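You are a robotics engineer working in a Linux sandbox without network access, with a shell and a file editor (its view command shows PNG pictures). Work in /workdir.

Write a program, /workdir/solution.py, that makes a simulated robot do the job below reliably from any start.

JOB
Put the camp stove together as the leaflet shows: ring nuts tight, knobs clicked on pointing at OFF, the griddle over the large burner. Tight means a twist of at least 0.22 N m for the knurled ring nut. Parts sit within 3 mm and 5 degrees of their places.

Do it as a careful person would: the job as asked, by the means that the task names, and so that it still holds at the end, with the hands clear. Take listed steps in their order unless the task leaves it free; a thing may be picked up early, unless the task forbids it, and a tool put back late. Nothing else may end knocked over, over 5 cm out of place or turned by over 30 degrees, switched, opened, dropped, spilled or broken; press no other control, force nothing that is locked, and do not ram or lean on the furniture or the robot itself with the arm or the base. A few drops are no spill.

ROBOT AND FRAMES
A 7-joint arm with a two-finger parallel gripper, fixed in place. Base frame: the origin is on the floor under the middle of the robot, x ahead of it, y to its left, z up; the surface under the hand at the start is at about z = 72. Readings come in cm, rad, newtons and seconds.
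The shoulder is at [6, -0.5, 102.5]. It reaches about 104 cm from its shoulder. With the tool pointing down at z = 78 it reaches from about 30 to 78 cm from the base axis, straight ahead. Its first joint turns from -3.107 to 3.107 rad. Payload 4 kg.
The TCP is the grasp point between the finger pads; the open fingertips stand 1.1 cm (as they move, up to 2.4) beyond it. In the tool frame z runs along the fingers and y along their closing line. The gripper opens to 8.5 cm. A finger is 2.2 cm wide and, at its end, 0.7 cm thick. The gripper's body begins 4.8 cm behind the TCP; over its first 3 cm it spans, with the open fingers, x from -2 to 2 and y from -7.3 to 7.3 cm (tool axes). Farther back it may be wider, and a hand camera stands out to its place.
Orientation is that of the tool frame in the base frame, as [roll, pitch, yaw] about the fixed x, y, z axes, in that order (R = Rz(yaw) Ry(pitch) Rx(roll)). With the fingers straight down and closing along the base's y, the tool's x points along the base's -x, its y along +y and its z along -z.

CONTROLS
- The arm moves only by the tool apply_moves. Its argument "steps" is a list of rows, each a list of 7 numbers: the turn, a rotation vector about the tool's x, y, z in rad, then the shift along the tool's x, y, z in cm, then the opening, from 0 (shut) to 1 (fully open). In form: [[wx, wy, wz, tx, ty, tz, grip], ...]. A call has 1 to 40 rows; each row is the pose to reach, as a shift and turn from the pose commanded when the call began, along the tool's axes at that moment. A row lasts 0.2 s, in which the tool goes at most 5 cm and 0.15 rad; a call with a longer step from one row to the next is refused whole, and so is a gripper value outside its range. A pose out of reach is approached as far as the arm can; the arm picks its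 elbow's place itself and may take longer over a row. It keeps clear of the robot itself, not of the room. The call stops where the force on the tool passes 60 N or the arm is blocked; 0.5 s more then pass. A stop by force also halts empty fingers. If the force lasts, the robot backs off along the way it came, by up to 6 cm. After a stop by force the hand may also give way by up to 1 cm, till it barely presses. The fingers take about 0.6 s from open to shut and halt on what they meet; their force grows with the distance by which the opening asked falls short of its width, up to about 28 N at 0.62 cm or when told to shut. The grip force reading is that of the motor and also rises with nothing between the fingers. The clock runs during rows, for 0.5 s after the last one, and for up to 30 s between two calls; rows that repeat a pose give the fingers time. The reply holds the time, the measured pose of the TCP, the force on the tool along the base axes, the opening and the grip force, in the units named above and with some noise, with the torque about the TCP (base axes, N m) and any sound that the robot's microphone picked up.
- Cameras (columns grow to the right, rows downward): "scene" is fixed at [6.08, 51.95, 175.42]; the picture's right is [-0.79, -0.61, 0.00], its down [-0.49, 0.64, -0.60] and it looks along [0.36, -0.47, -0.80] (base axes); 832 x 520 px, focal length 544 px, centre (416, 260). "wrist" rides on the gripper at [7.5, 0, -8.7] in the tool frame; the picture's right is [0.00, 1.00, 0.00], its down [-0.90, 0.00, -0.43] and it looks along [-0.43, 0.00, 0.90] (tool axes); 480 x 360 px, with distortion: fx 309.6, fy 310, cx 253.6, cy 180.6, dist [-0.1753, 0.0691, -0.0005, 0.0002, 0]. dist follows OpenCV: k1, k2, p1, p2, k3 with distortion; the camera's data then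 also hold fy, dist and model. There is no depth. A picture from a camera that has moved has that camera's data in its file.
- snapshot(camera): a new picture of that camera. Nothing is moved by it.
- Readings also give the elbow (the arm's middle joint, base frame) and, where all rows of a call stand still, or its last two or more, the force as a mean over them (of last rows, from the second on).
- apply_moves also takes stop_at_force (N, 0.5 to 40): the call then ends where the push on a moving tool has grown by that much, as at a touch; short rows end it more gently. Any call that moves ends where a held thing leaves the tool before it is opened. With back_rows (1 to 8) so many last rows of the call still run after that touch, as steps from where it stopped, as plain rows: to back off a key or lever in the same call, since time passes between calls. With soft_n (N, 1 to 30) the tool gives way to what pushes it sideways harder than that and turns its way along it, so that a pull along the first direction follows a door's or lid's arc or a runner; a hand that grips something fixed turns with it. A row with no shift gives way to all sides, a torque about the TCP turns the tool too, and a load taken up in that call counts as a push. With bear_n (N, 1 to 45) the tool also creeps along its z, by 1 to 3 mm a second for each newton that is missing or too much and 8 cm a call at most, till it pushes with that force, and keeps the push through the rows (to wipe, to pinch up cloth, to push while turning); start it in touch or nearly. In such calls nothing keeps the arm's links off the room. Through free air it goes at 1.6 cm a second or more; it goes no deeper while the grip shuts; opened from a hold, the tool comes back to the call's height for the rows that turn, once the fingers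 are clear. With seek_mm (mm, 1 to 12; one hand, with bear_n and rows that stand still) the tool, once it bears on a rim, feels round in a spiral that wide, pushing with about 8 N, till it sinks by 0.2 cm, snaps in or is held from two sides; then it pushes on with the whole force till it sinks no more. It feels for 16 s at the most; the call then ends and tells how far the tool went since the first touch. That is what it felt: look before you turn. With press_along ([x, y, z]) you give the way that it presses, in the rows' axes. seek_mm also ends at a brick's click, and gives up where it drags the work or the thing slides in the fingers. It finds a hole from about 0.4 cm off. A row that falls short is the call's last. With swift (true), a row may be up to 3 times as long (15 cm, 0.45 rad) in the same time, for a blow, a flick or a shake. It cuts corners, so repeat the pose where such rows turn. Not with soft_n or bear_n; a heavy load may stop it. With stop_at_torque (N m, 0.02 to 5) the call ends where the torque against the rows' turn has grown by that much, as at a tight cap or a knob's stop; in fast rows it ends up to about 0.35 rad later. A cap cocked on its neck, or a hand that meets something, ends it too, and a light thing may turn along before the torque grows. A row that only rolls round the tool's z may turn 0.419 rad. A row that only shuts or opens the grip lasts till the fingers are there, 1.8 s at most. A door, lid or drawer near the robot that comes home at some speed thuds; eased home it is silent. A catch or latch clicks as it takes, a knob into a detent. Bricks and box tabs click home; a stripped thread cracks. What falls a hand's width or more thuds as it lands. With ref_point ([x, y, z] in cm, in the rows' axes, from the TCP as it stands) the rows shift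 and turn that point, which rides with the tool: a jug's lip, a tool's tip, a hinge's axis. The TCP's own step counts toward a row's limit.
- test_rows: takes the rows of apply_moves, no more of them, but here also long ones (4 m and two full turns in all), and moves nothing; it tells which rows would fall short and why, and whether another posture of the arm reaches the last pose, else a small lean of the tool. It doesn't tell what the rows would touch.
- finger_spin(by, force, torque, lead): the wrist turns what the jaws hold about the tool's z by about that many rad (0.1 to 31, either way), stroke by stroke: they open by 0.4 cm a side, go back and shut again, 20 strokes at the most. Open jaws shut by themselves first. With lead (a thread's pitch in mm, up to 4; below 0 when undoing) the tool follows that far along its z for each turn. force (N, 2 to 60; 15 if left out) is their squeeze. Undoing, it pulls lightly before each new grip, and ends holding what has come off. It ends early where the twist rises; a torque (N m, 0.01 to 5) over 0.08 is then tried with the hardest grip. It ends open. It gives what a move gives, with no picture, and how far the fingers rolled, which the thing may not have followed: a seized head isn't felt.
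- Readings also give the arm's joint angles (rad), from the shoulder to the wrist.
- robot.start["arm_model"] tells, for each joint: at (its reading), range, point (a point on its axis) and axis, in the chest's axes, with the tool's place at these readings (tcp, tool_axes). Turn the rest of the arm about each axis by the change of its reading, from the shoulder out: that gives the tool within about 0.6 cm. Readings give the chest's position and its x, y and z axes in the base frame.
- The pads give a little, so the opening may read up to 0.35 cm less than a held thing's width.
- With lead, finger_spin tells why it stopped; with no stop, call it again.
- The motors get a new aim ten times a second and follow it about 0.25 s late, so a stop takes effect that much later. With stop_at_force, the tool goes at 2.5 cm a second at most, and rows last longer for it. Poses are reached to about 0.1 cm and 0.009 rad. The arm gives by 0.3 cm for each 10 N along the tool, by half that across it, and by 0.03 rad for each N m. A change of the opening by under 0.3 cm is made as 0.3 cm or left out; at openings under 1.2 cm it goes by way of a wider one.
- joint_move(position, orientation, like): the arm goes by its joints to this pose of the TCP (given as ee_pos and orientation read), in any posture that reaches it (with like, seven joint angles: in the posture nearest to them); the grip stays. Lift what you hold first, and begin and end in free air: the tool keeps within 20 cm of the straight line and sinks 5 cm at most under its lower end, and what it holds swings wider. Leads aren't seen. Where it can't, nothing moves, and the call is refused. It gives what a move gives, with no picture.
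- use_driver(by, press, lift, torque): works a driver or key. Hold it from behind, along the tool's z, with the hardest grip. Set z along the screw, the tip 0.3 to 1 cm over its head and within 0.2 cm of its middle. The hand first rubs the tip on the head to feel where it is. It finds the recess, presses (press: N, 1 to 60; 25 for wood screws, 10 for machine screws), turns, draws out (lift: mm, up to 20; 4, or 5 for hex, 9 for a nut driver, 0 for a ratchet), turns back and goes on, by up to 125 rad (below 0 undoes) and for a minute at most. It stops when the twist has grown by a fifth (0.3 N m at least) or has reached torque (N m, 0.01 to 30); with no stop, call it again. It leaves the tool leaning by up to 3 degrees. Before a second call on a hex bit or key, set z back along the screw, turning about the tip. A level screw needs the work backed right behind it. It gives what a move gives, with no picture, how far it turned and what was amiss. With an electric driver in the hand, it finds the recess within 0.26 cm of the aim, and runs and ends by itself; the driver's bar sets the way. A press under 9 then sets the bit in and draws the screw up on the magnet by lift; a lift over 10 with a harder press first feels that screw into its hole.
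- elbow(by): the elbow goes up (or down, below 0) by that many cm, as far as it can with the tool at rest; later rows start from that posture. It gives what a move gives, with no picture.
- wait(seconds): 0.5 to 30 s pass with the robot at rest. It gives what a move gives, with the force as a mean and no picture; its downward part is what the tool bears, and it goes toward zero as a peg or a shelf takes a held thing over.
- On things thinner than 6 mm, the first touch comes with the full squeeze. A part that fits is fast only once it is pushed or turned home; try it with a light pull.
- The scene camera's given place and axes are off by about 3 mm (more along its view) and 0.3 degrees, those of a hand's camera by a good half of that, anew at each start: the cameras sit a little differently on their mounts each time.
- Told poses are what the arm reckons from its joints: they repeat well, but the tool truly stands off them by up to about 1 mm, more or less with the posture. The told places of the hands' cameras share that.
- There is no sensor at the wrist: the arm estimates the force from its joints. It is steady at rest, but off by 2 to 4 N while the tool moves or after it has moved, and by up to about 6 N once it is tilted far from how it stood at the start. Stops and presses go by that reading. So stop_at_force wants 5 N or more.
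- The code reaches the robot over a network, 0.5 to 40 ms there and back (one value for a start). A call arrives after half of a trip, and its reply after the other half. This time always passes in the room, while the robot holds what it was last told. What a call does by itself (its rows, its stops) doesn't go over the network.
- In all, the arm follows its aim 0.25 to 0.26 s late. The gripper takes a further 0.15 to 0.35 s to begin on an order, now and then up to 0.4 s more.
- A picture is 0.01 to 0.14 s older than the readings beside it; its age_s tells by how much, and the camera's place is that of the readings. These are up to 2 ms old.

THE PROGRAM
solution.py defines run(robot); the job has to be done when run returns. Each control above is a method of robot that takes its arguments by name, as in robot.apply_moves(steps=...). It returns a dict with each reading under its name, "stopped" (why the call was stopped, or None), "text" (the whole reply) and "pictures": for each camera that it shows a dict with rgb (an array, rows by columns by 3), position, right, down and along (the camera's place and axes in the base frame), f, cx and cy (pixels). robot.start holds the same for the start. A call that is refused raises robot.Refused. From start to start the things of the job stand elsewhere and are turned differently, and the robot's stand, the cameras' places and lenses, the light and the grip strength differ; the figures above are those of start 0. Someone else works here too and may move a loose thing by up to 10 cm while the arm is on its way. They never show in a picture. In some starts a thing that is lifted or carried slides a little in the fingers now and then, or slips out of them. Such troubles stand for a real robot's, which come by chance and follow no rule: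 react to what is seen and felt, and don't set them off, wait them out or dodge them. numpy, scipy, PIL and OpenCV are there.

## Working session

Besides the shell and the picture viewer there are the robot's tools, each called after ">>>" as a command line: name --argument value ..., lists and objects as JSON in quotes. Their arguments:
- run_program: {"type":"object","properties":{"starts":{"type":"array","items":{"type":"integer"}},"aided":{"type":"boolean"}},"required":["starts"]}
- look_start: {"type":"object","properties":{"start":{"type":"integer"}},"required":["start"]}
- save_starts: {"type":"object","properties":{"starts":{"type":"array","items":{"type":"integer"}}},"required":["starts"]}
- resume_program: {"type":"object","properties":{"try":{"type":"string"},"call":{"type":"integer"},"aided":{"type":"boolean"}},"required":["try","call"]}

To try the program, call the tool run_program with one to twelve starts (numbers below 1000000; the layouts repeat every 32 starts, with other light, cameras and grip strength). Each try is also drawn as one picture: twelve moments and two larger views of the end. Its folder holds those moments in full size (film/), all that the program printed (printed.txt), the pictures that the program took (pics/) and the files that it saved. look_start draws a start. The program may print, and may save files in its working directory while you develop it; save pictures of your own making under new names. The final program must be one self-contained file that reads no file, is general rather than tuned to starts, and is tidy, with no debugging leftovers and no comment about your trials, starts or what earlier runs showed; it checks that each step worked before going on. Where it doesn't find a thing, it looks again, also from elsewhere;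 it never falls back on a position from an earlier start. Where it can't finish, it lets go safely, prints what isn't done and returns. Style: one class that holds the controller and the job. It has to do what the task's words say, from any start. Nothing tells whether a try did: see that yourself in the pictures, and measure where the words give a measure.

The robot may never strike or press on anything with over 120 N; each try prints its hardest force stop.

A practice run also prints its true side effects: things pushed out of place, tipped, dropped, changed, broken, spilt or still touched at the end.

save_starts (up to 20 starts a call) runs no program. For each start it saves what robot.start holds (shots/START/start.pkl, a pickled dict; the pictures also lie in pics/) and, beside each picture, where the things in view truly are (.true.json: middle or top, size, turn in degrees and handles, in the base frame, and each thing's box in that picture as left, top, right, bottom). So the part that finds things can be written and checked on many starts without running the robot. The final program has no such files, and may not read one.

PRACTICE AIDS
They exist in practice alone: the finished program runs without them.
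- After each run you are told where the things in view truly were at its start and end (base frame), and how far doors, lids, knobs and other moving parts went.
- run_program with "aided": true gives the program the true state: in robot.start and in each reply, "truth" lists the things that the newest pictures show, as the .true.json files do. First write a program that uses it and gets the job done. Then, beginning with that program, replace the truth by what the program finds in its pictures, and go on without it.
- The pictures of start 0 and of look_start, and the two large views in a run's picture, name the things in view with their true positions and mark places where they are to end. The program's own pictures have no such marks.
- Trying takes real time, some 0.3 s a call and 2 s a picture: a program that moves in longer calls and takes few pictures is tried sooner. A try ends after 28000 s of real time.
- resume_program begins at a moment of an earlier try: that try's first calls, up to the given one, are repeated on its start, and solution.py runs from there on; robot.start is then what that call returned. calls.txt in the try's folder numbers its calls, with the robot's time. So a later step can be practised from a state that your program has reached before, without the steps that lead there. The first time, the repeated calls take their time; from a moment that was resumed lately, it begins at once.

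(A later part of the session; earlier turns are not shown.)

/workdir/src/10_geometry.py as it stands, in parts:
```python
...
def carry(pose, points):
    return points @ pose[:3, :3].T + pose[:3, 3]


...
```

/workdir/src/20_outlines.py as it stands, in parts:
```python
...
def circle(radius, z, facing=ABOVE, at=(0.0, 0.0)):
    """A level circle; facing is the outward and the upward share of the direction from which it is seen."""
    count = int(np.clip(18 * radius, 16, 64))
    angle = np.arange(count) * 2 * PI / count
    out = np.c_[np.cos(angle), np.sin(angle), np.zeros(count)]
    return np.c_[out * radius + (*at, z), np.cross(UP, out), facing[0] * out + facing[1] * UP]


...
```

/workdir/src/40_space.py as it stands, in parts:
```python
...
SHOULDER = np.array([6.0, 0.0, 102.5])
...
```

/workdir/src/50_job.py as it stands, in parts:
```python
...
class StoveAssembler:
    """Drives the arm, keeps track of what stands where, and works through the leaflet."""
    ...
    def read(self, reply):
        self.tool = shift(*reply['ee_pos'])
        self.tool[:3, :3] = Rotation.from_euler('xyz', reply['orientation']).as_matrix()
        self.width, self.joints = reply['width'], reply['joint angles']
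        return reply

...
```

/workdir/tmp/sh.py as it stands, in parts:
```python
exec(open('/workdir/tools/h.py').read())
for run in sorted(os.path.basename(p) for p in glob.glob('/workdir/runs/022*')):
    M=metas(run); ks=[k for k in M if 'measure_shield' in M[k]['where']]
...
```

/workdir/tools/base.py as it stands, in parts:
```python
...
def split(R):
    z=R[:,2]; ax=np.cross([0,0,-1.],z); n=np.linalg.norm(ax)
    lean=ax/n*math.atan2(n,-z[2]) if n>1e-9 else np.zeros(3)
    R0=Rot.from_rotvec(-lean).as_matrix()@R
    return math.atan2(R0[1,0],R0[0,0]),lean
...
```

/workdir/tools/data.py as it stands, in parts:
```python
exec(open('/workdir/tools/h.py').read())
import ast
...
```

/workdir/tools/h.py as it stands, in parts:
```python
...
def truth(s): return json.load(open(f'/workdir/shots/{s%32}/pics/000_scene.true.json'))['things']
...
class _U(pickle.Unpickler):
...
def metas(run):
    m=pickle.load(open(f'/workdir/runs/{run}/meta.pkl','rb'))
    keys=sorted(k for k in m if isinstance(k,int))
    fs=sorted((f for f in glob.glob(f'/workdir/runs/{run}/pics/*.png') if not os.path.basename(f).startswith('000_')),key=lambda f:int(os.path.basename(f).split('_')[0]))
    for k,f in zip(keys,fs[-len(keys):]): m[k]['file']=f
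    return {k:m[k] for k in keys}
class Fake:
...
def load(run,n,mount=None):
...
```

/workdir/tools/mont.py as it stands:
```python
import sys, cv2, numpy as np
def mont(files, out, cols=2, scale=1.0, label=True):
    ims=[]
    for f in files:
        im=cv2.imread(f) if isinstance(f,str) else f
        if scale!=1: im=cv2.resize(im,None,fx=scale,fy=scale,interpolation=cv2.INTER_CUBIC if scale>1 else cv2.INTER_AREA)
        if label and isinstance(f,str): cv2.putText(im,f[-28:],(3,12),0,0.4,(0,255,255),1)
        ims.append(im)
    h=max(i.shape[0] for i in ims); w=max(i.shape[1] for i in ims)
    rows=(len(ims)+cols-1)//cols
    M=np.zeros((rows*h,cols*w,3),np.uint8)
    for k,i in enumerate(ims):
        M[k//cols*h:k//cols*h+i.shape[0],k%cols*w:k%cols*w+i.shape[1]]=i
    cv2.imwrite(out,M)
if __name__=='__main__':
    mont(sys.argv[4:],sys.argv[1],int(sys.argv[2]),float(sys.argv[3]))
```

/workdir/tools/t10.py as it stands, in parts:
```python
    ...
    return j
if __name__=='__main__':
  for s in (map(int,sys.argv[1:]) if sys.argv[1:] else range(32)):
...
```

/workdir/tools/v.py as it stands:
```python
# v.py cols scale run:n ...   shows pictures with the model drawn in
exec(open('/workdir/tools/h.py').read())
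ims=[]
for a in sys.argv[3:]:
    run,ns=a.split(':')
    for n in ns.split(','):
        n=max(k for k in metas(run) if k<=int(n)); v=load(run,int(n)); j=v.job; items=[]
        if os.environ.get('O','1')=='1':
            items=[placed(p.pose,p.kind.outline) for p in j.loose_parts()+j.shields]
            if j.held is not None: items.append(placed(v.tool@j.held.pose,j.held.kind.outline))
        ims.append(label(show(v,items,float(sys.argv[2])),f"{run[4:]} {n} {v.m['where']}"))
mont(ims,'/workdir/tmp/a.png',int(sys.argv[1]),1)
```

```bash
cd /workdir; cat > tools/u.py <<'EOF'
import sys,glob
for d in sorted(glob.glob(f'/workdir/runs/{sys.argv[1]}*')):
    print('==',d.split('/')[-1]); 
    for l in open(d+'/log.txt'):
        if any(w in l for w in ('MISHAP','SLIP','CRASH','REFUSED','stray hunt','DROP','  rest','SKIP')) and 'left the tool' not in l:
            l=l.rstrip().replace('stray hunt ','').replace('burner ','').replace('flame ','')
            print(l[:6]+l[13:][:int(sys.argv[2]) if sys.argv[2:] else 120].split(' yaw')[0])
EOF
python3 tools/u.py 025_start2; python3 tools/u.py 025_start12
```

```text
== 025_start2
[  54  DROP drip bowl part [-2.27 55.07 80.9 ]
[  62    drip bowl m0.75 t21 [-3.07 54.23 73.91] TRUE d[ 0.17 -0.03  0.09] tilt 21
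[  70    drip bowl m0.75 t21 [-3.05 54.22 73.95] TRUE d[ 0.15 -0.02  0.05] tilt 21
[  79    rest r64 az8 roll0.11 lean[22. -1.] part tilt 0 cpu 0.6
[  92    drip bowl m0.83 t0 [68.19 13.91 72.7 ] TRUE d[ 0.11 -0.01  0.  ] tilt 0
[ 100    drip bowl m0.86 t0 [68.22 13.92 72.7 ] TRUE d[ 0.08 -0.02  0.  ] tilt 0
[ 175  DROP ring nut stove [21.86 37.74 83.52]
[ 183    ring nut m0.81 t0 [21.77 37.8  77.55] TRUE d[8.13 4.   0.25] tilt 0
[ 191    ring nut m0.78 t180 [21.77 37.8  77.55] TRUE d[8.13 4.   0.25] tilt 0
[ 282  DROP small ring stove [20.74 38.97 83.45]
[ 290    small ring m0.90 t0 [20.74 39.01 77.75] TRUE d[ 0.06 -0.01 -0.05] tilt 0
[ 298    small ring m0.90 t0 [20.73 39.03 77.75] TRUE d[ 0.07 -0.03 -0.05] tilt 0
[ 330  DROP large top 100 [60.6  24.42 75.87]
[ 338    large top m0.81 t177 [62.7  21.28 72.65] TRUE d[ 0.1   0.02 -0.05] tilt 180
[ 346    large top m0.75 t180 [62.7  21.28 72.59] TRUE d[0.1  0.02 0.01] tilt 180
[ 355    rest r60 az16 roll-1.33 lean[-0. 51.] part tilt 65 cpu 0.7
[ 367    large top m0.69 t0 [63.89 15.72 72.65] TRUE d[ 0.11  0.08 -0.05] tilt 0
[ 375    large top m0.71 t0 [63.89 15.74 72.65] TRUE d[ 0.11  0.06 -0.05] tilt 0
[ 406  DROP small top 100 [49.69 15.54 75.08]
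[ 414    small top m0.64 t0 [46.83 16.84 72.65] TRUE d[ 0.07  0.06 -0.05] tilt 0
[ 422    small top m0.66 t0 [46.84 16.84 72.65] TRUE d[ 0.06  0.06 -0.05] tilt 0
[ 453  DROP pan support stove [36.71 26.52 83.58]
[ 461    pan support m0.56 t36 [36.6  26.83 80.61] TRUE d[ 0.14  0.08 -0.06] tilt 35
[ 469    pan support m0.57 t35 [36.6  26.83 80.56] TRUE d[ 0.12  0.06 -0.03] tilt 35
[ 478    rest r52 az20 roll1.22 lean[ -0. -30.] part tilt 0 cpu 0.6
[ 490    pan support m0.64 t0 [50.5  17.93 72.78] TRUE d[0.1  0.07 0.  ] tilt 0
[ 498    pan support m0.59 t0 [50.51 17.95 72.78] TRUE d[0.09 0.05 0.  ] tilt 0
[ 562  MISHAP in pick : the arm fell short of a pose | []
[ 562  DROP FAILED knob 170 the arm fell short of a pose
== 025_start12
[  75  DROP drip bowl part [48.14 -8.92 81.05]
[  83    drip bowl m0.80 t2 [48.2  -9.07 73.96] TRUE d[-0.   -0.13 -0.06] tilt 2
[  91    drip bowl m0.75 t2 [48.22 -9.09 74.01] TRUE d[-0.02 -0.11 -0.11] tilt 2
[ 100    rest r55 az-10 roll-0.09 lean[21. -3.] part tilt 0 cpu 0.5
[ 112    drip bowl m0.82 t0 [61.67 -5.37 72.7 ] TRUE d[-0.07 -0.13  0.  ] tilt 0
[ 120    drip bowl m0.80 t0 [61.67 -5.41 72.7 ] TRUE d[-0.07 -0.09  0.  ] tilt 0
[ 150  DROP ring nut part [45.39 -2.9  80.99]
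[ 158    ring nut m0.75 t30 [45.66 -3.46 73.37] TRUE d[-8.66 -7.14 -0.87] tilt 0
[ 166    ring nut m0.69 t149 [45.67 -3.5  73.42] TRUE d[-8.67 -7.1  -0.92] tilt 0
[ 175    rest r48 az-6 roll1.42 lean[  0. -29.] part tilt 0 cpu 0.6
[ 187    ring nut m0.87 t180 [53.72 -4.78 72.55] TRUE d[-16.72  -5.82  -0.05] tilt 0
[ 195    ring nut m0.72 t180 [53.76 -4.79 72.55] TRUE d[-16.76  -5.81  -0.05] tilt 0
[ 294  DROP large ring 170 [ 56.41 -24.71  81.68]
[ 302    large ring m0.87 t180 [ 52.72 -30.01  72.75] TRUE d[-0.02 -0.19 -0.05] tilt 180
[ 310    large ring m0.84 t180 [ 52.77 -30.06  72.75] TRUE d[-0.07 -0.14 -0.05] tilt 180
[ 319    rest r56 az-34 roll-1.25 lean[-0. 53.] part tilt 60 cpu 0.4
[ 331    large ring m0.73 t0 [ 53.03 -33.57  72.75] TRUE d[-0.03 -0.23 -0.05] tilt 0
[ 339    large ring m0.77 t0 [ 53.03 -33.61  72.75] TRUE d[-0.03 -0.19 -0.05] tilt 0
[ 349  SLIP large ring tool [56.63, -24.16, 79.04] since grip 3.4 moved [3.58 9.45 4.33]
[ 358    large ring m0.75 t0 [ 54.79 -29.4   72.75] TRUE d[-0.09 -0.2  -0.05] tilt 0
[ 366    large ring m0.77 t0 [ 54.79 -29.42  72.75] TRUE d[-0.09 -0.18 -0.05] tilt 0
[ 394  SLIP small ring tool [57.7, -14.29, 78.86] since grip 3.0 moved [-0.26  0.91  3.79]
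[ 403    small ring m0.75 t0 [ 57.81 -14.38  72.75] TRUE d[-0.01 -0.22 -0.05] tilt 0
[ 411    small ring m0.68 t0 [ 57.85 -14.38  72.75] TRUE d[-0.05 -0.22 -0.05] tilt 0
[ 443  DROP large top 170 [61.8  -7.65 81.79]
[ 451    large top m0.71 t177 [61.68 -9.99 72.65] TRUE d[ 0.02 -0.21 -0.05] tilt 180
[ 459    large top m0.76 t180 [ 61.69 -10.03  72.64] TRUE d[ 0.01 -0.17 -0.04] tilt 180
[ 468    rest r56 az-12 roll-1.36 lean[ 0. 52.] part tilt 60 cpu 0.8
[ 469  SLIP large top tool [61.06, -11.37, 77.98] since grip 6.9 moved [ 0.02 -0.01  3.99]
[ 480    large top m0.84 t177 [ 57.98 -10.53  72.65] TRUE d[ 0.02 -0.17 -0.05] tilt 180
[ 488    large top m0.75 t177 [ 58.01 -10.55  72.65] TRUE d[-0.01 -0.15 -0.05] tilt 180
[ 497    rest r53 az-16 roll-0.97 lean[ 1. 52.] part tilt 60 cpu 1.0
[ 510    large top m0.65 t0 [ 56.49 -14.7   72.65] TRUE d[ 0.01 -0.1  -0.05] tilt 0
[ 518    large top m0.64 t0 [ 56.52 -14.7   72.65] TRUE d[-0.02 -0.1  -0.05] tilt 0
[ 522  MISHAP in pick/confirm : the large top is not where it was | ['m0.11 s1.00 [-0.05  0.01  0.  ] [0. 0. 0.]', 'm0.11 s1.0
[ 590  DROP pan support stove [46.19  5.36 83.46]
[ 598    pan support m0.62 t36 [43.77  7.59 80.67] TRUE d[ 0.03 -0.04 -0.02] tilt 36
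[ 606    pan support m0.55 t36 [43.77  7.56 80.66] TRUE d[ 0.04 -0.01 -0.01] tilt 36
[ 615    rest r48 az-12 roll1.26 lean[  0. -31.] part tilt 0 cpu 0.6
[ 627    pan support m0.61 t1 [49.32 -7.71 72.91] TRUE d[-0.01 -0.07 -0.14] tilt 0
[ 635    pan support m0.57 t0 [49.35 -7.71 72.85] TRUE d[-0.07 -0.07 -0.08] tilt 0
[ 666  DROP pan support part [ 46.8  -24.98  81.  ]
[ 674    pan support m0.62 t1 [ 44.65 -26.06  72.91] TRUE d[-0.04 -0.11 -0.13] tilt 0
[ 682    pan support m0.60 t0 [ 44.67 -26.11  72.78] TRUE d[-0.07 -0.09  0.  ] tilt 0
[ 691    rest r52 az-52 roll0.12 lean[-0. -0.] part tilt 0 cpu 0.2
[ 703    pan support m0.63 t0 [ 41.41 -37.9   72.93] TRUE d[ 0.   -0.18 -0.15] tilt 0
[ 711    pan support m0.64 t0 [ 41.44 -37.94  72.78] TRUE d[-0.04 -0.16  0.  ] tilt 0
[ 763  DROP knob 100 [ 45.76 -11.3   74.74]
[ 771    knob m0.70 t0 [ 43.46 -10.91  73.02]
[ 779    knob m0.70 t0 [ 43.48 -10.93  73.02]
[ 813  SLIP griddle tool [40.13, 46.27, 81.8] since grip 3.6 moved [ 0.05 -0.02  6.14]
[ 822    griddle m0.71 t0 [39.36 41.82 72.5 ] TRUE d[ 0.04 -0.02  0.  ] tilt 0
[ 830    griddle m0.66 t0 [39.41 41.87 72.5 ] TRUE d[-0.01 -0.07  0.  ] tilt 0
```

```bash
cd /workdir; python3 tools/u.py 025_start13; python3 tools/u.py 025_start15
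```

```text
== 025_start13
[  77  DROP drip bowl stove [51.52 -1.75 83.55]
[  85    drip bowl m0.87 t20 [50.67 -1.85 78.99] TRUE d[0.03 0.15 0.01] tilt 20
[  93    drip bowl m0.87 t21 [50.64 -1.83 79.04] TRUE d[ 0.06  0.13 -0.04] tilt 20
[ 102    rest r59 az-24 roll-0.10 lean[23.  0.] part tilt 0 cpu 0.5
[ 114    drip bowl m0.88 t0 [ 62.73 -20.29  72.7 ] TRUE d[0.07 0.09 0.  ] tilt 0
[ 122    drip bowl m0.80 t0 [ 62.73 -20.27  72.78] TRUE d[ 0.07  0.07 -0.08] tilt 0
[ 153  DROP ring nut 100 [ 61.43 -22.08  74.76]
[ 161    ring nut m0.87 t0 [ 62.04 -20.26  72.55] TRUE d[-21.54  -3.74  -0.05] tilt 0
[ 169    ring nut m0.84 t179 [ 62.02 -20.23  72.65] TRUE d[-21.52  -3.77  -0.15] tilt 0
[ 207  DROP ring nut part [43.42 41.54 80.94]
[ 215    ring nut m0.52 t54 [43.43 41.01 73.69] TRUE d[ 0.07  0.19 -0.09] tilt 49
[ 223    ring nut m0.63 t50 [43.44 41.09 73.72] TRUE d[ 0.06  0.11 -0.12] tilt 49
[ 232    rest r60 az49 roll-0.07 lean[  0. -24.] part tilt 0 cpu 0.4
[ 244    ring nut m0.84 t0 [45.4  45.58 72.55] TRUE d[ 0.    0.12 -0.05] tilt 0
[ 252    ring nut m0.80 t180 [45.37 45.58 72.62] TRUE d[ 0.03  0.12 -0.12] tilt 0
[ 303  MISHAP in pick : the arm fell short of a pose | ['m0.49 s1.00 [0.04 0.09 0.  ] [0. 0. 0.]', 'm0.46 s1.00 [0.01 0.07 0. 
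[ 303  DROP FAILED small cup 100 the arm fell short of a pose
[ 309  MISHAP in pick : the arm fell short of a pose | []
[ 316  MISHAP in pick : the arm fell short of a pose | []
[ 323  MISHAP in pick : the arm fell short of a pose | []
[ 373  SLIP small ring tool [49.46, -35.12, 76.88] since grip 1.9 moved [0.04 0.   2.01]
[ 384    small ring m0.88 t0 [ 50.12 -34.86  72.75] TRUE d[ 0.08  0.16 -0.05] tilt 0
[ 392    small ring m0.89 t0 [ 50.13 -34.83  72.85] TRUE d[ 0.07  0.13 -0.15] tilt 0
[ 416  MISHAP in pick : the arm fell short of a pose | []
[ 416  DROP FAILED large top 170 the arm fell short of a pose
[ 465  DROP pan support part [ 46.42 -45.3   80.84]
[ 473    pan support m0.62 t0 [ 45.96 -45.92  72.77] TRUE d[0.04 0.11 0.01] tilt 0
[ 481    pan support m0.61 t0 [ 45.94 -45.92  72.86] TRUE d[ 0.05  0.13 -0.08] tilt 0
[ 490    rest r64 az-60 roll-0.00 lean[-0. -0.] part tilt 0 cpu 0.2
[ 502    pan support m0.62 t0 [ 41.74 -53.36  72.78] TRUE d[0.06 0.16 0.  ] tilt 0
[ 510    pan support m0.61 t1 [ 41.72 -53.37  72.84] TRUE d[ 0.08  0.19 -0.07] tilt 0
[ 520  SLIP pan support tool [51.97, -15.27, 92.34] since grip 8.1 moved [12.3  34.48 12.06]
[ 529    pan support m0.61 t0 [ 56.46 -24.23  72.78] TRUE d[ 0.05  0.13 -0.01] tilt 0
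[ 537    pan support m0.53 t1 [ 56.45 -24.22  72.89] TRUE d[ 0.03  0.13 -0.11] tilt 0
[ 567  DROP pan support stove [ 48.85 -11.64  85.96]
[ 575    pan support m0.38 t0 [45.64 -7.42 77.78] TRUE d[ 0.06 14.72  0.  ] tilt 0
[ 583    pan support m0.36 t0 [45.57 -7.24 77.78] TRUE d[ 0.13 14.54  0.  ] tilt 0
[ 633    pan support m0.26 t0 [46.02 -6.61 77.78] TRUE d[-0.32 13.91  0.  ] tilt 0
[ 641    pan support m0.34 t0 [45.51 -7.35 77.78] TRUE d[ 0.19 14.65  0.  ] tilt 0
[ 651    pan support m0.28 t0 [45.17 -7.51 77.78] TRUE d[ 0.53 14.81  0.  ] tilt 0
[ 659    pan support m0.38 t0 [45.69 -7.36 77.78] TRUE d[ 0.01 14.66  0.  ] tilt 0
[ 669    pan support m0.26 t15 [39.03 22.49 73.88] TRUE d[  7.33 -15.29   3.98] tilt 0
[ 677    pan support m0.25 t16 [39.42 23.1  74.36] TRUE d[  6.61 -16.4    3.51] tilt 0
[ 677  SKIP pan support no pan support was found
[ 711  DROP knob 100 [40.67 36.83 74.76]
[ 719    knob m0.59 t96 [40.87 37.74 73.49]
[ 727    knob m0.60 t96 [40.91 37.73 73.49]
[ 736    rest r52 az48 roll1.25 lean[ -0. -35.] part tilt 0 cpu 0.4
[ 748    knob m0.70 t0 [39.94 39.13 73.02]
[ 756    knob m0.75 t0 [39.95 39.11 73.02]
[ 784  DROP FAILED griddle part high <= 0
[ 785    rest r44 az47 roll-0.03 lean[-0. -0.] part tilt 0 cpu 0.5
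[ 797    griddle m0.68 t0 [39.72 28.37 72.5 ] TRUE d[0.08 0.13 0.  ] tilt 0
[ 805    griddle m0.75 t0 [39.73 28.39 72.5 ] TRUE d[0.07 0.11 0.  ] tilt 0
== 025_start15
[  55  DROP drip bowl stove [41.85 -1.5  83.53]
[  63    drip bowl m0.71 t22 [41.36 -1.97 79.14] TRUE d[ 0.04 -0.03 -0.04] tilt 23
[  71    drip bowl m0.75 t22 [41.36 -1.99 79.13] TRUE d[ 0.04 -0.01 -0.03] tilt 23
[  80    rest r60 az-19 roll0.08 lean[22. -1.] part tilt 0 cpu 0.4
[  92    drip bowl m0.79 t0 [ 64.01 -15.53  72.7 ] TRUE d[0.09 0.03 0.  ] tilt 0
[ 100    drip bowl m0.88 t0 [ 64.01 -15.53  72.7 ] TRUE d[0.09 0.03 0.  ] tilt 0
[ 173  SLIP ring nut tool [46.5, -12.48, 81.95] since grip 3.4 moved [ 0.02 -0.04  7.27]
[ 182    ring nut m0.79 t180 [ 46.38 -12.39  72.55] TRUE d[ 0.12 -0.01 -0.05] tilt 0
[ 190    ring nut m0.77 t180 [ 46.35 -12.39  72.55] TRUE d[ 0.15 -0.01 -0.05] tilt 0
[ 286  DROP small ring 170 [ 46.98 -15.29  81.61]
[ 294    small ring m0.82 t0 [ 43.81 -23.55  72.75] TRUE d[ 0.09 -0.05 -0.05] tilt 0
[ 302    small ring m0.86 t0 [ 43.77 -23.58  72.75] TRUE d[ 0.13 -0.02 -0.05] tilt 0
[ 351  DROP small top 100 [ 61.47 -21.99  75.09]
[ 359    small top m0.48 t90 [ 61.15 -22.76  74.  ] TRUE d[0.15 0.36 0.  ] tilt 90
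[ 367    small top m0.43 t90 [ 61.23 -22.37  74.  ] TRUE d[ 0.07 -0.03  0.  ] tilt 90
[ 376    rest r61 az-25 roll-0.87 lean[-0. 23.] part tilt 0 cpu 0.3
[ 388    small top m0.61 t0 [ 60.71 -24.8   72.65] TRUE d[0.09 0.   0.05] tilt 0
[ 396    small top m0.60 t0 [ 60.69 -24.79  72.65] TRUE d[ 0.11 -0.01  0.05] tilt 0
[ 426  DROP pan support part [43.28 45.4  81.04]
[ 434    pan support m0.58 t13 [46.16 45.69 73.91] TRUE d[0.12 0.05 0.03] tilt 13
[ 442    pan support m0.61 t13 [46.18 45.7  73.91] TRUE d[0.09 0.02 0.03] tilt 13
[ 451    rest r68 az62 roll-0.03 lean[-0.  0.] part tilt 0 cpu 0.3
[ 453  SLIP pan support tool [38.08, 60.03, 81.01] since grip 8.8 moved [-3.66 17.36  0.42]
[ 462    pan support m0.60 t0 [41.5  58.13 72.78] TRUE d[ 0.   -0.03  0.  ] tilt 0
[ 470    pan support m0.61 t0 [41.47 58.14 72.78] TRUE d[ 0.03 -0.04  0.  ] tilt 0
[ 516  MISHAP in pick : the fingers met something on their way to the knob | ['m0.32 s1.00 [-0.06 -0.08  0.  ] [0. 0. 0.]', 'm
[ 516  DROP FAILED knob 170 the fingers met something on their way to the knob
[ 519  MISHAP in pick/confirm : the knob is not where it was | ['m0.11 s1.00 [0.25 0.21 0.  ] [ 0.  0. -0.]', 'm0.18 s1.00 [ 0
[ 585  DROP knob 100 [ 47.09 -29.17  74.74]
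[ 593    knob m0.63 t3 [ 46.65 -27.74  73.1 ]
[ 601    knob m0.63 t0 [ 46.66 -27.73  73.02]
[ 630  DROP FAILED griddle part high <= 0
[ 631    rest r52 az50 roll-0.09 lean[ 0. -0.] part tilt 0 cpu 0.4
[ 643    griddle m0.64 t0 [42.92 36.58 72.5 ] TRUE d[0.08 0.02 0.  ] tilt 0
[ 651    griddle m0.64 t0 [42.91 36.59 72.5 ] TRUE d[0.09 0.01 0.  ] tilt 0
[ 730  SLIP long wind shield tool [67.8, 12.54, 86.79] since grip 2.1 moved [ 0.09 -0.01  3.18]
[ 731  SKIP long wind shield no long wind shield was found
```

```bash
cd /workdir; python3 - <<'EOF'
import glob,re,collections
picks=collections.Counter(); slips=collections.Counter(); slid=collections.Counter(); rows=[]
for f in sorted(glob.glob('runs/0[12]*/log.txt')):
    run=f.split('/')[1]; step=None; n=0; s=0; sl=0; ev=[]
    for l in open(f):
        if ' STEP ' in l: step=l.split()[-1]
        if 'picked w' in l: picks[step]+=1; n+=1
        if 'hold SLID' in l: slid[step]+=1; sl+=1
        if 'STOP' in l and 'left the tool' in l: slips[step]+=1; s+=1; ev.append(f'{step}@{n}')
    if n>8: rows.append(f'{run[:3]}/{run[9:]} picks {n} slid {sl} '+' '.join(ev))
print('\n'.join(rows)); print(picks,slips,slid,sep='\n')
EOF
grep -h SLIP runs/*/log.txt | sed 's/.*SLIP//; s/tool.*since//' | cut -c1-70; grep -n -A3 "STEP 17" runs/025_start15/log.txt | cut -c1-200; tail -n 8 runs/025_start15/log.txt | cut -c1-330
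```

```text
011/0 picks 18 slid 4 
011/12 picks 17 slid 7 
011/19 picks 17 slid 2 
011/25 picks 19 slid 7 nut@4
011/4 picks 14 slid 3 
011/8 picks 17 slid 5 
018/32 picks 25 slid 15 
018/36 picks 19 slid 10 griddle@15
018/40 picks 16 slid 6 
018/41 picks 12 slid 8 
018/51 picks 19 slid 8 support@13
018/57 picks 19 slid 11 support@13 support@15 knob@17
020/100 picks 12 slid 1 
020/115 picks 19 slid 5 bowl@1 bowl@1
020/123 picks 16 slid 12 
022/129 picks 18 slid 4 top@9
022/130 picks 19 slid 4 griddle@15
022/131 picks 22 slid 6 bowl@1 bowl@2 support@12 griddle@17 griddle@18
022/132 picks 16 slid 8 
022/133 picks 18 slid 6 
022/134 picks 18 slid 7 
022/136 picks 18 slid 5 
023/137 picks 18 slid 11 
023/138 picks 18 slid 8 
023/139 picks 18 slid 8 
023/140 picks 18 slid 7 
023/141 picks 18 slid 6 
023/142 picks 18 slid 7 
023/143 picks 18 slid 6 
023/144 picks 19 slid 10 ring@8 griddle@15
023/145 picks 19 slid 5 knob@13 knob@14
023/146 picks 18 slid 4 
024/12 picks 12 slid 0 None@10
024/13 picks 12 slid 0 
024/15 picks 11 slid 0 None@6 None@8 None@9
024/2 picks 9 slid 0 
024/4 picks 10 slid 0 
025/12 picks 35 slid 6 ring@13 ring@15 top@18 griddle@31
025/13 picks 29 slid 7 ring@12 support@18
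025/15 picks 27 slid 7 nut@6 support@18 shield@27
025/2 picks 27 slid 3 
Counter({'bowl': 86, 'support': 86, 'knob': 85, 'top': 82, 'shield': 82, 'nut': 80, 'ring': 80, 'cup': 73, None: 66, 'griddle': 37})
Counter({'griddle': 6, 'support': 6, 'bowl': 4, 'ring': 4, None: 4, 'knob': 3, 'nut': 2, 'top': 2, 'shield': 1})
Counter({'bowl': 76, 'support': 44, 'knob': 42, 'top': 27, 'griddle': 18, 'cup': 16, 'ring': 12, 'nut': 6})
 ring nut  grip 4.4 moved [ 0.37 11.18  8.29]
 griddle  grip 4.5 moved [ 4.53 -4.9  11.68]
 pan support  grip 21.4 moved [ 11.49 -59.25   3.64]
 pan support  grip 7.0 moved [-13.16  21.26  12.94]
 pan support  grip 6.1 moved [-4.99 18.16 12.92]
 knob  grip 22.9 moved [ 41.88 -33.34  13.45]
 drip bowl  grip 3.9 moved [-0.08  0.   12.23]
 drip bowl  grip 1.6 moved [ 0.02 -0.01  2.04]
 small burner top  grip 1.6 moved [0.01 0.01 2.06]
 griddle  grip 4.5 moved [ 7.84 -4.01 11.81]
 drip bowl  grip 4.1 moved [-0.02 -0.02 11.98]
 drip bowl  grip 4.7 moved [-0.6   4.36 12.62]
 pan support  grip 1.2 moved [ 0.05 -0.09  1.09]
 griddle  grip 4.1 moved [ 0.44 -1.99 10.7 ]
 griddle  grip 3.3 moved [-0.03  0.03  6.34]
 small flame ring  grip 4.5 moved [-14.97  14.43   7.88]
 griddle  grip 1.7 moved [-0.05  0.01  3.01]
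 knob  grip 6.4 moved [-11.72  12.54  14.  ]
 knob  grip 7.8 moved [ 23.5  -22.62  13.02]
 drip bowl  grip 3.9 moved [ 0.   -0.08 12.25]
 small burner top  grip 14.5 moved [ 6.05 72.68 10.75]
 knob  grip 6.5 moved [  9.66 -12.65  14.02]
 drip bowl  grip 1.7 moved [0.02 0.03 2.03]
 large flame ring  grip 3.4 moved [3.58 9.45 4.33]
 small flame ring  grip 3.0 moved [-0.26  0.91  3.79]
 large burner top  grip 6.9 moved [ 0.02 -0.01  3.99]
 griddle  grip 3.6 moved [ 0.05 -0.02  6.14]
 small flame ring  grip 1.9 moved [0.04 0.   2.01]
 pan support  grip 8.1 moved [12.3  34.48 12.06]
 ring nut  grip 3.4 moved [ 0.02 -0.04  7.27]
 pan support  grip 8.8 moved [-3.66 17.36  0.42]
 long wind shield  grip 2.1 moved [ 0.09 -0.01  3.18]
307:[ 718 1733.0] STEP 17 long wind shield
308-[ 722 1748.3]   shield r55 az11 roll-2.34 lean[12. -3.] m0.49 s0.78 [ 0.03 -0.33  0.02] [-1.4  0.   0.3] [0.03 0.39 0.02] [0.  0.  0.3] TRUE d[ 0.09  0.02 -0.02] tilt 4 yaw -89.0/-89
309-[ 722 1748.3]   plan r63 az12 roll-1.76 lean[-0.  0.] room 5.00 cpu 0.1
310-[ 724 1750.5]   confirm m0.51 s0.77 [0.01 0.14 0.01] [ 0.  0. -0.] TRUE d[-0.05  0.02 -0.03] tilt 4 yaw -89.0/-89
[ 724 1750.5]   plan r63 az12 roll-1.76 lean[-0. -0.] room 5.00 cpu 0.1
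[ 726 1752.6]   confirm m0.50 s0.75 [ 0.04  0.06 -0.  ] [0. 0. 0.] TRUE d[-0.11  0.06 -0.02] tilt 4 yaw -89.0/-89
[ 730 1759.4] SLIP long wind shield tool [67.8, 12.54, 86.79] since grip 2.1 moved [ 0.09 -0.01  3.18]
[ 730 1759.4] STOP apply_moves stopped in row 8: the held thing left the tool; the commanded pose is now the measured one w 0.0 F [-1.8, -1.2, -1.4]
[ 730 1759.4] MISHAP in pick : a move was stopped: stopped in row 8: the held thing left the tool; the commanded pose is now the measured one | ['m0.51 s0.77 [0.01 0.17 0.01] [ 0.4 -0.  -0. ]', 'm0.50 s0.75 [ 0.04  0.15 -0.  ] [ 0.9 -0.   0. ]']
[ 730 1759.4]    last stopped in row 8: the held thing left the tool; the commanded pose is now the measured one F [-1.8, -1.2, -1.4] T [0.0, -0.32, -0.24] w 0.0 miss [ 0.   -0.01  0.02] [0.1 0.1 0. ] q [0.586, 1.075, 1.051, 1.018, -0.874, 1.449, -1.304]
[ 731 1760.9] SKIP long wind shield no long wind shield was found
[ 732 1763.1] END fitted 18 cpu 246
```

```bash
cd /workdir; awk -F'[][ ]+' '$2>=296 && $2<=335' runs/025_start13/log.txt | cut -c1-250; echo; awk -F'[][ ]+' '$2>=519 && $2<=545' runs/025_start12/log.txt | cut -c1-200; echo;  awk -F'[][ ]+' '$2>=510 && $2<=525' runs/025_start15/log.txt | cut -c1-200; python3 tools/v.py 3 0.9 025_start13:569,025_start13:571,025_start15:720
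```

```text
[ 297  977.2]   confirm m0.92 s1.00 [ 0.13 -0.2   0.  ] [0. 0. 0.] TRUE d[ 0.01  0.2  -0.05] tilt 0 yaw -153.0/0
[ 297  977.2]   plan r22 az-5 roll1.13 lean[ -0. -55.] room 1.85 cpu 0.0
[ 298  980.8] OUT OF REACH pick [27.5, 5.16, 79.9] [1.899, 1.07, 0.717, 2.532, 0.503, 0.318, -2.66]
[ 299  981.6] OUT OF REACH pick [27.52, 5.18, 79.9] [1.899, 1.07, 0.717, 2.531, 0.503, 0.318, -2.66]
[ 300  982.3] OUT OF REACH pick [27.52, 5.18, 79.9] [1.899, 1.07, 0.717, 2.531, 0.503, 0.318, -2.66]
[ 301  984.0] OUT OF REACH pick [27.52, 5.21, 79.88] [1.766, 0.997, 0.522, 2.525, 0.846, 0.433, -3.056]
[ 302  984.7] OUT OF REACH pick [27.52, 5.16, 79.91] [1.777, 1.002, 0.531, 2.532, 0.855, 0.422, -3.061]
[ 303  985.4] OUT OF REACH pick [27.51, 5.19, 79.89] [1.777, 1.0, 0.531, 2.532, 0.855, 0.422, -3.061]
[ 303  985.4] MISHAP in pick : the arm fell short of a pose | ['m0.49 s1.00 [0.04 0.09 0.  ] [0. 0. 0.]', 'm0.46 s1.00 [0.01 0.07 0.  ] [0. 0. 0.]']
[ 303  985.4]    last None F [0.4, 1.8, 0.9] T [-0.05, 0.08, -0.54] w 5.18 miss [ 7.56 -4.2  10.75] [-88.   -0.2  61.6] q [1.777, 1.0, 0.531, 2.532, 0.855, 0.422, -3.061]
[ 303  985.4] DROP FAILED small burner cup 100 the arm fell short of a pose
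[ 303  985.4] STEP 5 small burner cup
[ 303  985.4]   plan r23 az-1 roll-0.25 lean[-0.  8.] room 1.87 cpu 0.1
[ 304  986.4] OUT OF REACH pick [27.54, 5.3, 79.88] [1.775, 0.998, 0.527, 2.529, 0.853, 0.426, -3.058]
[ 305  987.3] OUT OF REACH pick [27.62, 5.43, 79.87] [1.766, 0.984, 0.531, 2.531, 0.862, 0.422, -3.046]
[ 306  988.0] OUT OF REACH pick [27.62, 5.41, 79.87] [1.766, 0.986, 0.531, 2.531, 0.862, 0.422, -3.046]
[ 307  988.9] OUT OF REACH pick [27.62, 5.41, 79.87] [1.766, 0.986, 0.531, 2.531, 0.862, 0.422, -3.046]
[ 308  989.6] OUT OF REACH pick [27.63, 5.41, 79.87] [1.742, 0.97, 0.506, 2.532, 0.894, 0.436, -3.072]
[ 309  990.3] OUT OF REACH pick [27.76, 5.49, 79.91] [1.74, 0.97, 0.508, 2.529, 0.895, 0.438, -3.068]
[ 309  990.3] MISHAP in pick : the arm fell short of a pose | []
[ 309  990.3]    last None F [1.4, 2.5, 0.6] T [-0.27, -0.01, -0.63] w 5.18 miss [-3.76 -5.23  5.22] [-13.8  59.9  30.5] q [1.74, 0.97, 0.508, 2.529, 0.895, 0.438, -3.068]
[ 310  991.9]   plan r23 az-1 roll-0.25 lean[-0.  8.] room 1.87 cpu 0.1
[ 311  993.4] OUT OF REACH pick [26.05, 7.49, 82.5] [1.635, 0.737, 0.297, 2.532, 0.906, 0.637, -3.06]
[ 312  994.1] OUT OF REACH pick [26.09, 7.6, 82.51] [1.613, 0.728, 0.278, 2.529, 0.911, 0.648, -3.058]
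[ 313  994.9] OUT OF REACH pick [26.09, 7.59, 82.51] [1.59, 0.719, 0.255, 2.529, 0.922, 0.656, -3.061]
[ 314  995.7] OUT OF REACH pick [26.09, 7.6, 82.52] [1.59, 0.719, 0.257, 2.529, 0.92, 0.656, -3.06]
[ 315  996.5] OUT OF REACH pick [26.22, 7.65, 82.52] [1.564, 0.709, 0.229, 2.532, 0.946, 0.665, -3.072]
[ 316  997.2] OUT OF REACH pick [26.24, 7.61, 82.57] [1.553, 0.698, 0.227, 2.532, 0.942, 0.665, -3.058]
[ 316  997.2] MISHAP in pick : the arm fell short of a pose | []
[ 316  997.2]    last None F [0.3, 1.7, 1.0] T [-0.06, -0.08, -0.37] w 5.18 miss [-6.13 -6.88  2.87] [-12.2  53.6  27.7] q [1.553, 0.698, 0.227, 2.532, 0.942, 0.665, -3.058]
[ 317  998.7]   plan r23 az-1 roll-0.25 lean[-0.  8.] room 1.87 cpu 0.1
[ 318 1000.9] OUT OF REACH pick [25.24, 8.93, 85.23] [1.127, 0.51, -0.323, 2.529, 0.97, 0.915, -3.06]
[ 319 1001.6] OUT OF REACH pick [25.36, 8.9, 85.24] [1.052, 0.508, -0.393, 2.527, 0.981, 0.934, -3.053]
[ 320 1002.4] OUT OF REACH pick [25.43, 8.8, 85.28] [0.97, 0.511, -0.482, 2.529, 0.998, 0.962, -3.058]
[ 321 1003.2] OUT OF REACH pick [25.45, 8.81, 85.3] [0.97, 0.51, -0.48, 2.529, 0.997, 0.962, -3.056]
[ 322 1003.9] OUT OF REACH pick [25.58, 8.78, 85.33] [0.887, 0.515, -0.569, 2.529, 1.014, 0.988, -3.054]
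[ 323 1004.7] OUT OF REACH pick [25.78, 8.72, 85.33] [0.785, 0.529, -0.665, 2.524, 1.028, 1.021, -3.051]
[ 323 1004.7] MISHAP in pick : the arm fell short of a pose | []
[ 323 1004.7]    last None F [1.9, 2.5, 1.3] T [-0.21, 0.17, -0.47] w 5.18 miss [-7.23 -7.83  0.24] [-10.   43.9  23.3] q [0.785, 0.529, -0.665, 2.524, 1.028, 1.021, -3.051]
[ 324 1006.2]   plan r23 az-1 roll-0.25 lean[-0.  8.] room 1.87 cpu 0.1
[ 325 1007.8] OUT OF REACH pick [25.68, 8.73, 87.83] [0.321, 0.358, -1.019, 2.529, 0.962, 0.979, -2.721]
[ 326 1009.0] OUT OF REACH pick [25.98, 8.29, 87.72] [0.044, 0.665, -1.499, 2.529, 1.038, 1.302, -2.901]
[ 327 1009.9] OUT OF REACH pick [26.4, 7.83, 87.6] [-0.073, 0.623, -1.504, 2.531, 1.051, 1.227, -2.773]
[ 328 1011.3] OUT OF REACH pick [26.39, 7.84, 87.6] [-0.01, 0.398, -1.248, 2.532, 1.0, 0.977, -2.587]
[ 330 1013.6]   confirm m0.91 s1.00 [-0.03  0.09  0.  ] [0. 0. 0.] TRUE d[ 0.04  0.11 -0.05] tilt 0 yaw -153.0/0
[ 330 1013.6]   plan r23 az-1 roll-0.25 lean[-0.  8.] room 1.90 cpu 0.1
[ 332 1015.9]   confirm m0.88 s1.00 [-0.07  0.02  0.  ] [0. 0. 0.] TRUE d[ 0.11  0.09 -0.05] tilt 0 yaw -153.0/0

[ 520 1479.6]   confirm m0.80 s1.00 [-0.01 -0.05  0.  ] [0. 0. 0.] TRUE d[-0.01 -0.05 -0.05] tilt 0 yaw -98.0/0
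[ 520 1479.6]   plan r53 az-16 roll1.07 lean[-0.  0.] room 5.00 cpu 0.2
[ 522 1481.8] MISHAP in pick/confirm : the large burner top is not where it was | ['m0.11 s1.00 [-0.05  0.01  0.  ] [0. 0. 0.]', 'm0.11 s1.00 [-0.03 -0.04  0.  ] [0. 0. 0.]']
[ 522 1481.8]    last None F [0.1, 1.4, 1.3] T [-0.02, 0.22, -0.01] w 6.83 miss [0.   0.03 0.04] [-0.  -0.3 -0. ] q [-0.716, 1.005, -0.796, 1.531, 0.826, 0.969, 0.449]
[ 536 1502.0]   plan r43 az-19 roll0.07 lean[-0. -0.] room 2.14 cpu 0.2
[ 538 1514.6]   confirm m0.68 s1.00 [ 0.08 -0.13  0.  ] [0. 0. 0.] TRUE d[ 0.05 -0.06 -0.05] tilt 0 yaw -100.0/0
[ 538 1514.6]   plan r44 az-19 roll0.07 lean[-0.  0.] room 2.28 cpu 0.2
[ 540 1517.0]   confirm m0.64 s1.00 [ 0.08 -0.04  0.  ] [0. 0. 0.] TRUE d[-0.02 -0.03 -0.05] tilt 0 yaw -100.0/0
[ 545 1523.7]   picked w 5.37 [0.69, 0.75] vs plan [-0.1   0.11 -0.06] [ 0.  -0.5 -0.1] free [0.03 0.   0.04] [ 0.4 -1.1 -0. ]

[ 510 1347.2]   seat m0.65 s0.82 [ 0.03 -0.01  0.06] [ 0.2 -0.1 -0. ] TRUE d[-0.05  0.04 -0.  ] tilt 0 yaw -99.0/-143
[ 510 1347.2]   plan r52 az-32 roll-1.51 lean[ -0. -65.] room 0.17 cpu 0.0
[ 512 1350.9]   confirm m0.88 s1.00 [ 0.01 -0.06  0.  ] [ 0.   0.  -1.7] 
[ 512 1350.9]   plan r52 az-32 roll-1.54 lean[ -0. -65.] room 0.53 cpu 0.0
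[ 514 1352.8]   confirm m0.80 s1.00 [-0.05  0.02  0.  ] [0.  0.  1.3] 
[ 516 1355.7] MISHAP in pick : the fingers met something on their way to the knob | ['m0.32 s1.00 [-0.06 -0.08  0.  ] [0. 0. 0.]', 'm0.80 s1.00 [-0.   -0.01  0.  ] [ 0.   0.  -0.4]']
[ 516 1355.7]    last None F [3.1, 3.0, -0.2] T [-0.36, -0.3, -0.06] w 4.56 miss [ 0.02 -0.24 -0.74] [ 0.3 -0.5  0.1] q [0.518, 1.827, 1.557, 1.269, -0.679, 1.293, -1.539]
[ 516 1355.7] DROP FAILED knob 170 the fingers met something on their way to the knob
[ 516 1355.7] STEP 12 knob
[ 516 1355.7]   plan r61 az49 roll-0.78 lean[-0. -0.] room 1.75 cpu 0.3
[ 519 1363.7] MISHAP in pick/confirm : the knob is not where it was | ['m0.11 s1.00 [0.25 0.21 0.  ] [ 0.  0. -0.]', 'm0.18 s1.00 [ 0.09 -0.01  0.  ] [ 0.  0. -0.]']
[ 519 1363.7]    last None F [1.3, -1.0, 0.7] T [0.15, 0.29, -0.11] w 4.56 miss [ 0.   -0.06  0.07] [0.1 0.  0. ] q [1.26, 1.065, 1.002, 1.136, -0.859, 1.347, -0.284]
[ 520 1365.8]   plan r64 az46 roll-0.40 lean[-0.  0.] room 4.36 cpu 0.2
[ 522 1367.6]   confirm m0.84 s1.00 [ 0.03 -0.    0.  ] [ 0.  0. -1.] 
[ 522 1367.6]   plan r64 az46 roll-0.42 lean[-0. -0.] room 4.31 cpu 0.2
[ 524 1369.8]   confirm m0.76 s1.00 [-0.03 -0.03  0.  ] [ 0.   0.  -0.6] Traceback (most recent call last):
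  File "/workdir/tools/v.py", line 5, in <module>
    run,ns=a.split(':')
    ^^^^^^
ValueError: too many values to unpack (expected 2)
```

View /workdir/tmp/a.png

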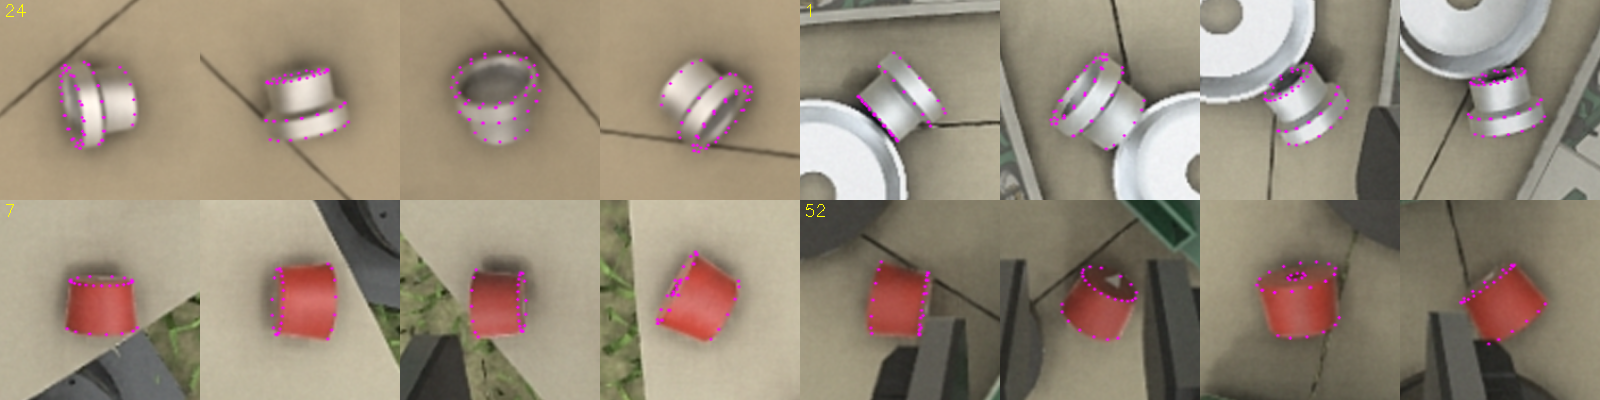

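```bash
cd /workdir; O=0 python3 tools/v.py 3 1.1 025_start13:569,571,573 025_start15:720,722,726; python3 - <<'EOF'
exec(open('tools/h.py').read())
for t in truth(0):
    if 'shield' in t['name'] or 'support' in t['name']: print({k:v for k,v in t.items() if k!='box'})
EOF
```

```text
{'name': 'pan support', 'centre': [68.7, 29.5, 75.3], 'size': [10.4, 10.4, 6.6], 'yaw': -106.0, 'tilt': 0, 'foot_top_z': [72.0, 78.6]}
{'name': 'pan support', 'centre': [53.7, 42.8, 75.3], 'size': [10.4, 10.4, 6.6], 'yaw': 164.0, 'tilt': 0, 'foot_top_z': [72.0, 78.6]}
{'name': 'short wind shield', 'centre': [65.9, 2.1, 78.0], 'size': [11.0, 0.2, 10.0], 'yaw': -91.0, 'tilt': 2, 'foot_top_z': [73.0, 83.0]}
{'name': 'short wind shield', 'centre': [65.7, -12.7, 78.0], 'size': [11.0, 0.2, 10.0], 'yaw': -91.0, 'tilt': 2, 'foot_top_z': [73.0, 83.0]}
{'name': 'long wind shield', 'centre': [70.0, -5.4, 78.0], 'size': [25.0, 0.2, 10.0], 'yaw': -91.0, 'tilt': 2, 'foot_top_z': [73.0, 83.0]}
```

View /workdir/tmp/a.png

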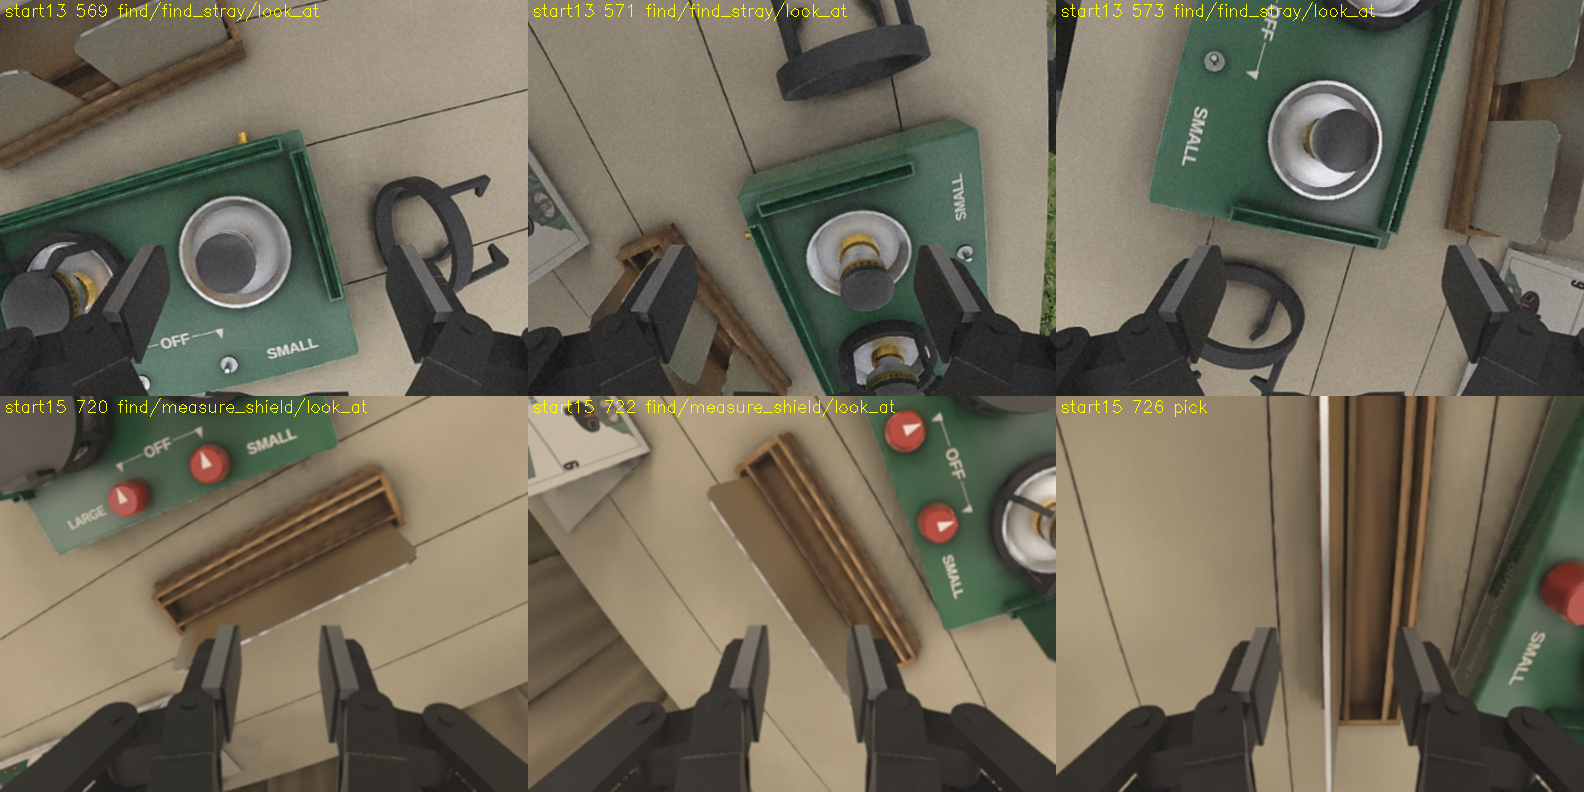

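```bash
cd /workdir; cat > tools/map.py <<'EOF'
exec(open('/workdir/tools/h.py').read())
def state(run,key='step15'):
    m=pickle.load(open(f'/workdir/runs/{run}/meta.pkl','rb')); key=key if key in m else 'step0'
    j=StoveAssembler(Fake()); vars(j).update(_U(_io.BytesIO(m[key][1])).load()); return j
def px(p): p=np.asarray(p)[...,:2]; return np.int32(np.stack([200-p[...,1]*1.7,260-p[...,0]*1.7],-1))
def draw(j,t=''):
    im=np.full((400,400,3),255,np.uint8)
    cv2.fillPoly(im,[px(j.table[:,0])],(170,200,220))
    R=lambda pose,x0,x1,y0,y1: px(carry(pose,np.array([(x0,y0,0),(x1,y0,0),(x1,y1,0),(x0,y1,0.)])))
    cv2.fillPoly(im,[R(j.stove,-15,15,-10,10)],(60,140,40)); cv2.fillPoly(im,[R(j.rack,-14,14,-3.6,3.6)],(30,70,130)); cv2.fillPoly(im,[R(j.leaflet,-21,21,0,15)],(160,160,160))
    for r in (25,50,75): cv2.circle(im,tuple(px(SHOULDER).tolist()),int(r*1.7),(0,0,200),1)
    cv2.putText(im,t,(4,16),0,.55,(0,0,0),1); return im
if __name__=='__main__':
    runs=sorted(glob.glob('/workdir/runs/023*')+glob.glob('/workdir/runs/022*'))
    J=[(r.split('/')[-1],state(r.split('/')[-1])) for r in runs if 'STEP 0' in open(r+'/log.txt').read()]
    mont([draw(j,n)[60:340] for n,j in J[:16]],'/workdir/tmp/a.png',4,1)
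    for n,j in J: print(n,np.round(np.hstack(cv2.minAreaRect(j.table)),1))
EOF
python3 tools/map.py
```

```text
022_start129 [ 49.6  41.5  68.1 128.7  44.3]
022_start130 [ 46.   45.6  68.2 128.1  44.4]
022_start131 [ 59.3   5.  128.5  68.7  89.5]
022_start132 [ 52.3  51.4  66.8 127.5  44.3]
022_start133 [ 42.3  55.6  67.3 128.8  44.7]
022_start134 [ 64.1  -0.1 128.6  68.8  89.3]
022_start135 [ 35.9  55.6  67.6 128.1  44.5]
022_start136 [ 45.7  51.9  67.2 128.5  44.4]
023_start137 [ 45.5  51.9  67.4 128.2  44.2]
023_start138 [ 45.6  45.2  67.7 128.1  44.4]
023_start139 [ 45.8  52.   67.6 128.3  44.4]
023_start140 [ 63.8  14.7 129.6  68.6  89.5]
023_start141 [ 59.1  -0.6 129.7  69.   89.2]
023_start142 [ 59.3   9.8 128.3  69.2  89.3]
023_start143 [ 64.    9.5 128.5  69.1  89.5]
023_start144 [ 49.4  41.4  67.8 128.8  44.3]
023_start145 [ 42.3  48.7  68.  128.2  44.4]
023_start146 [ 49.2  48.7  68.5 128.4  44.3]
```

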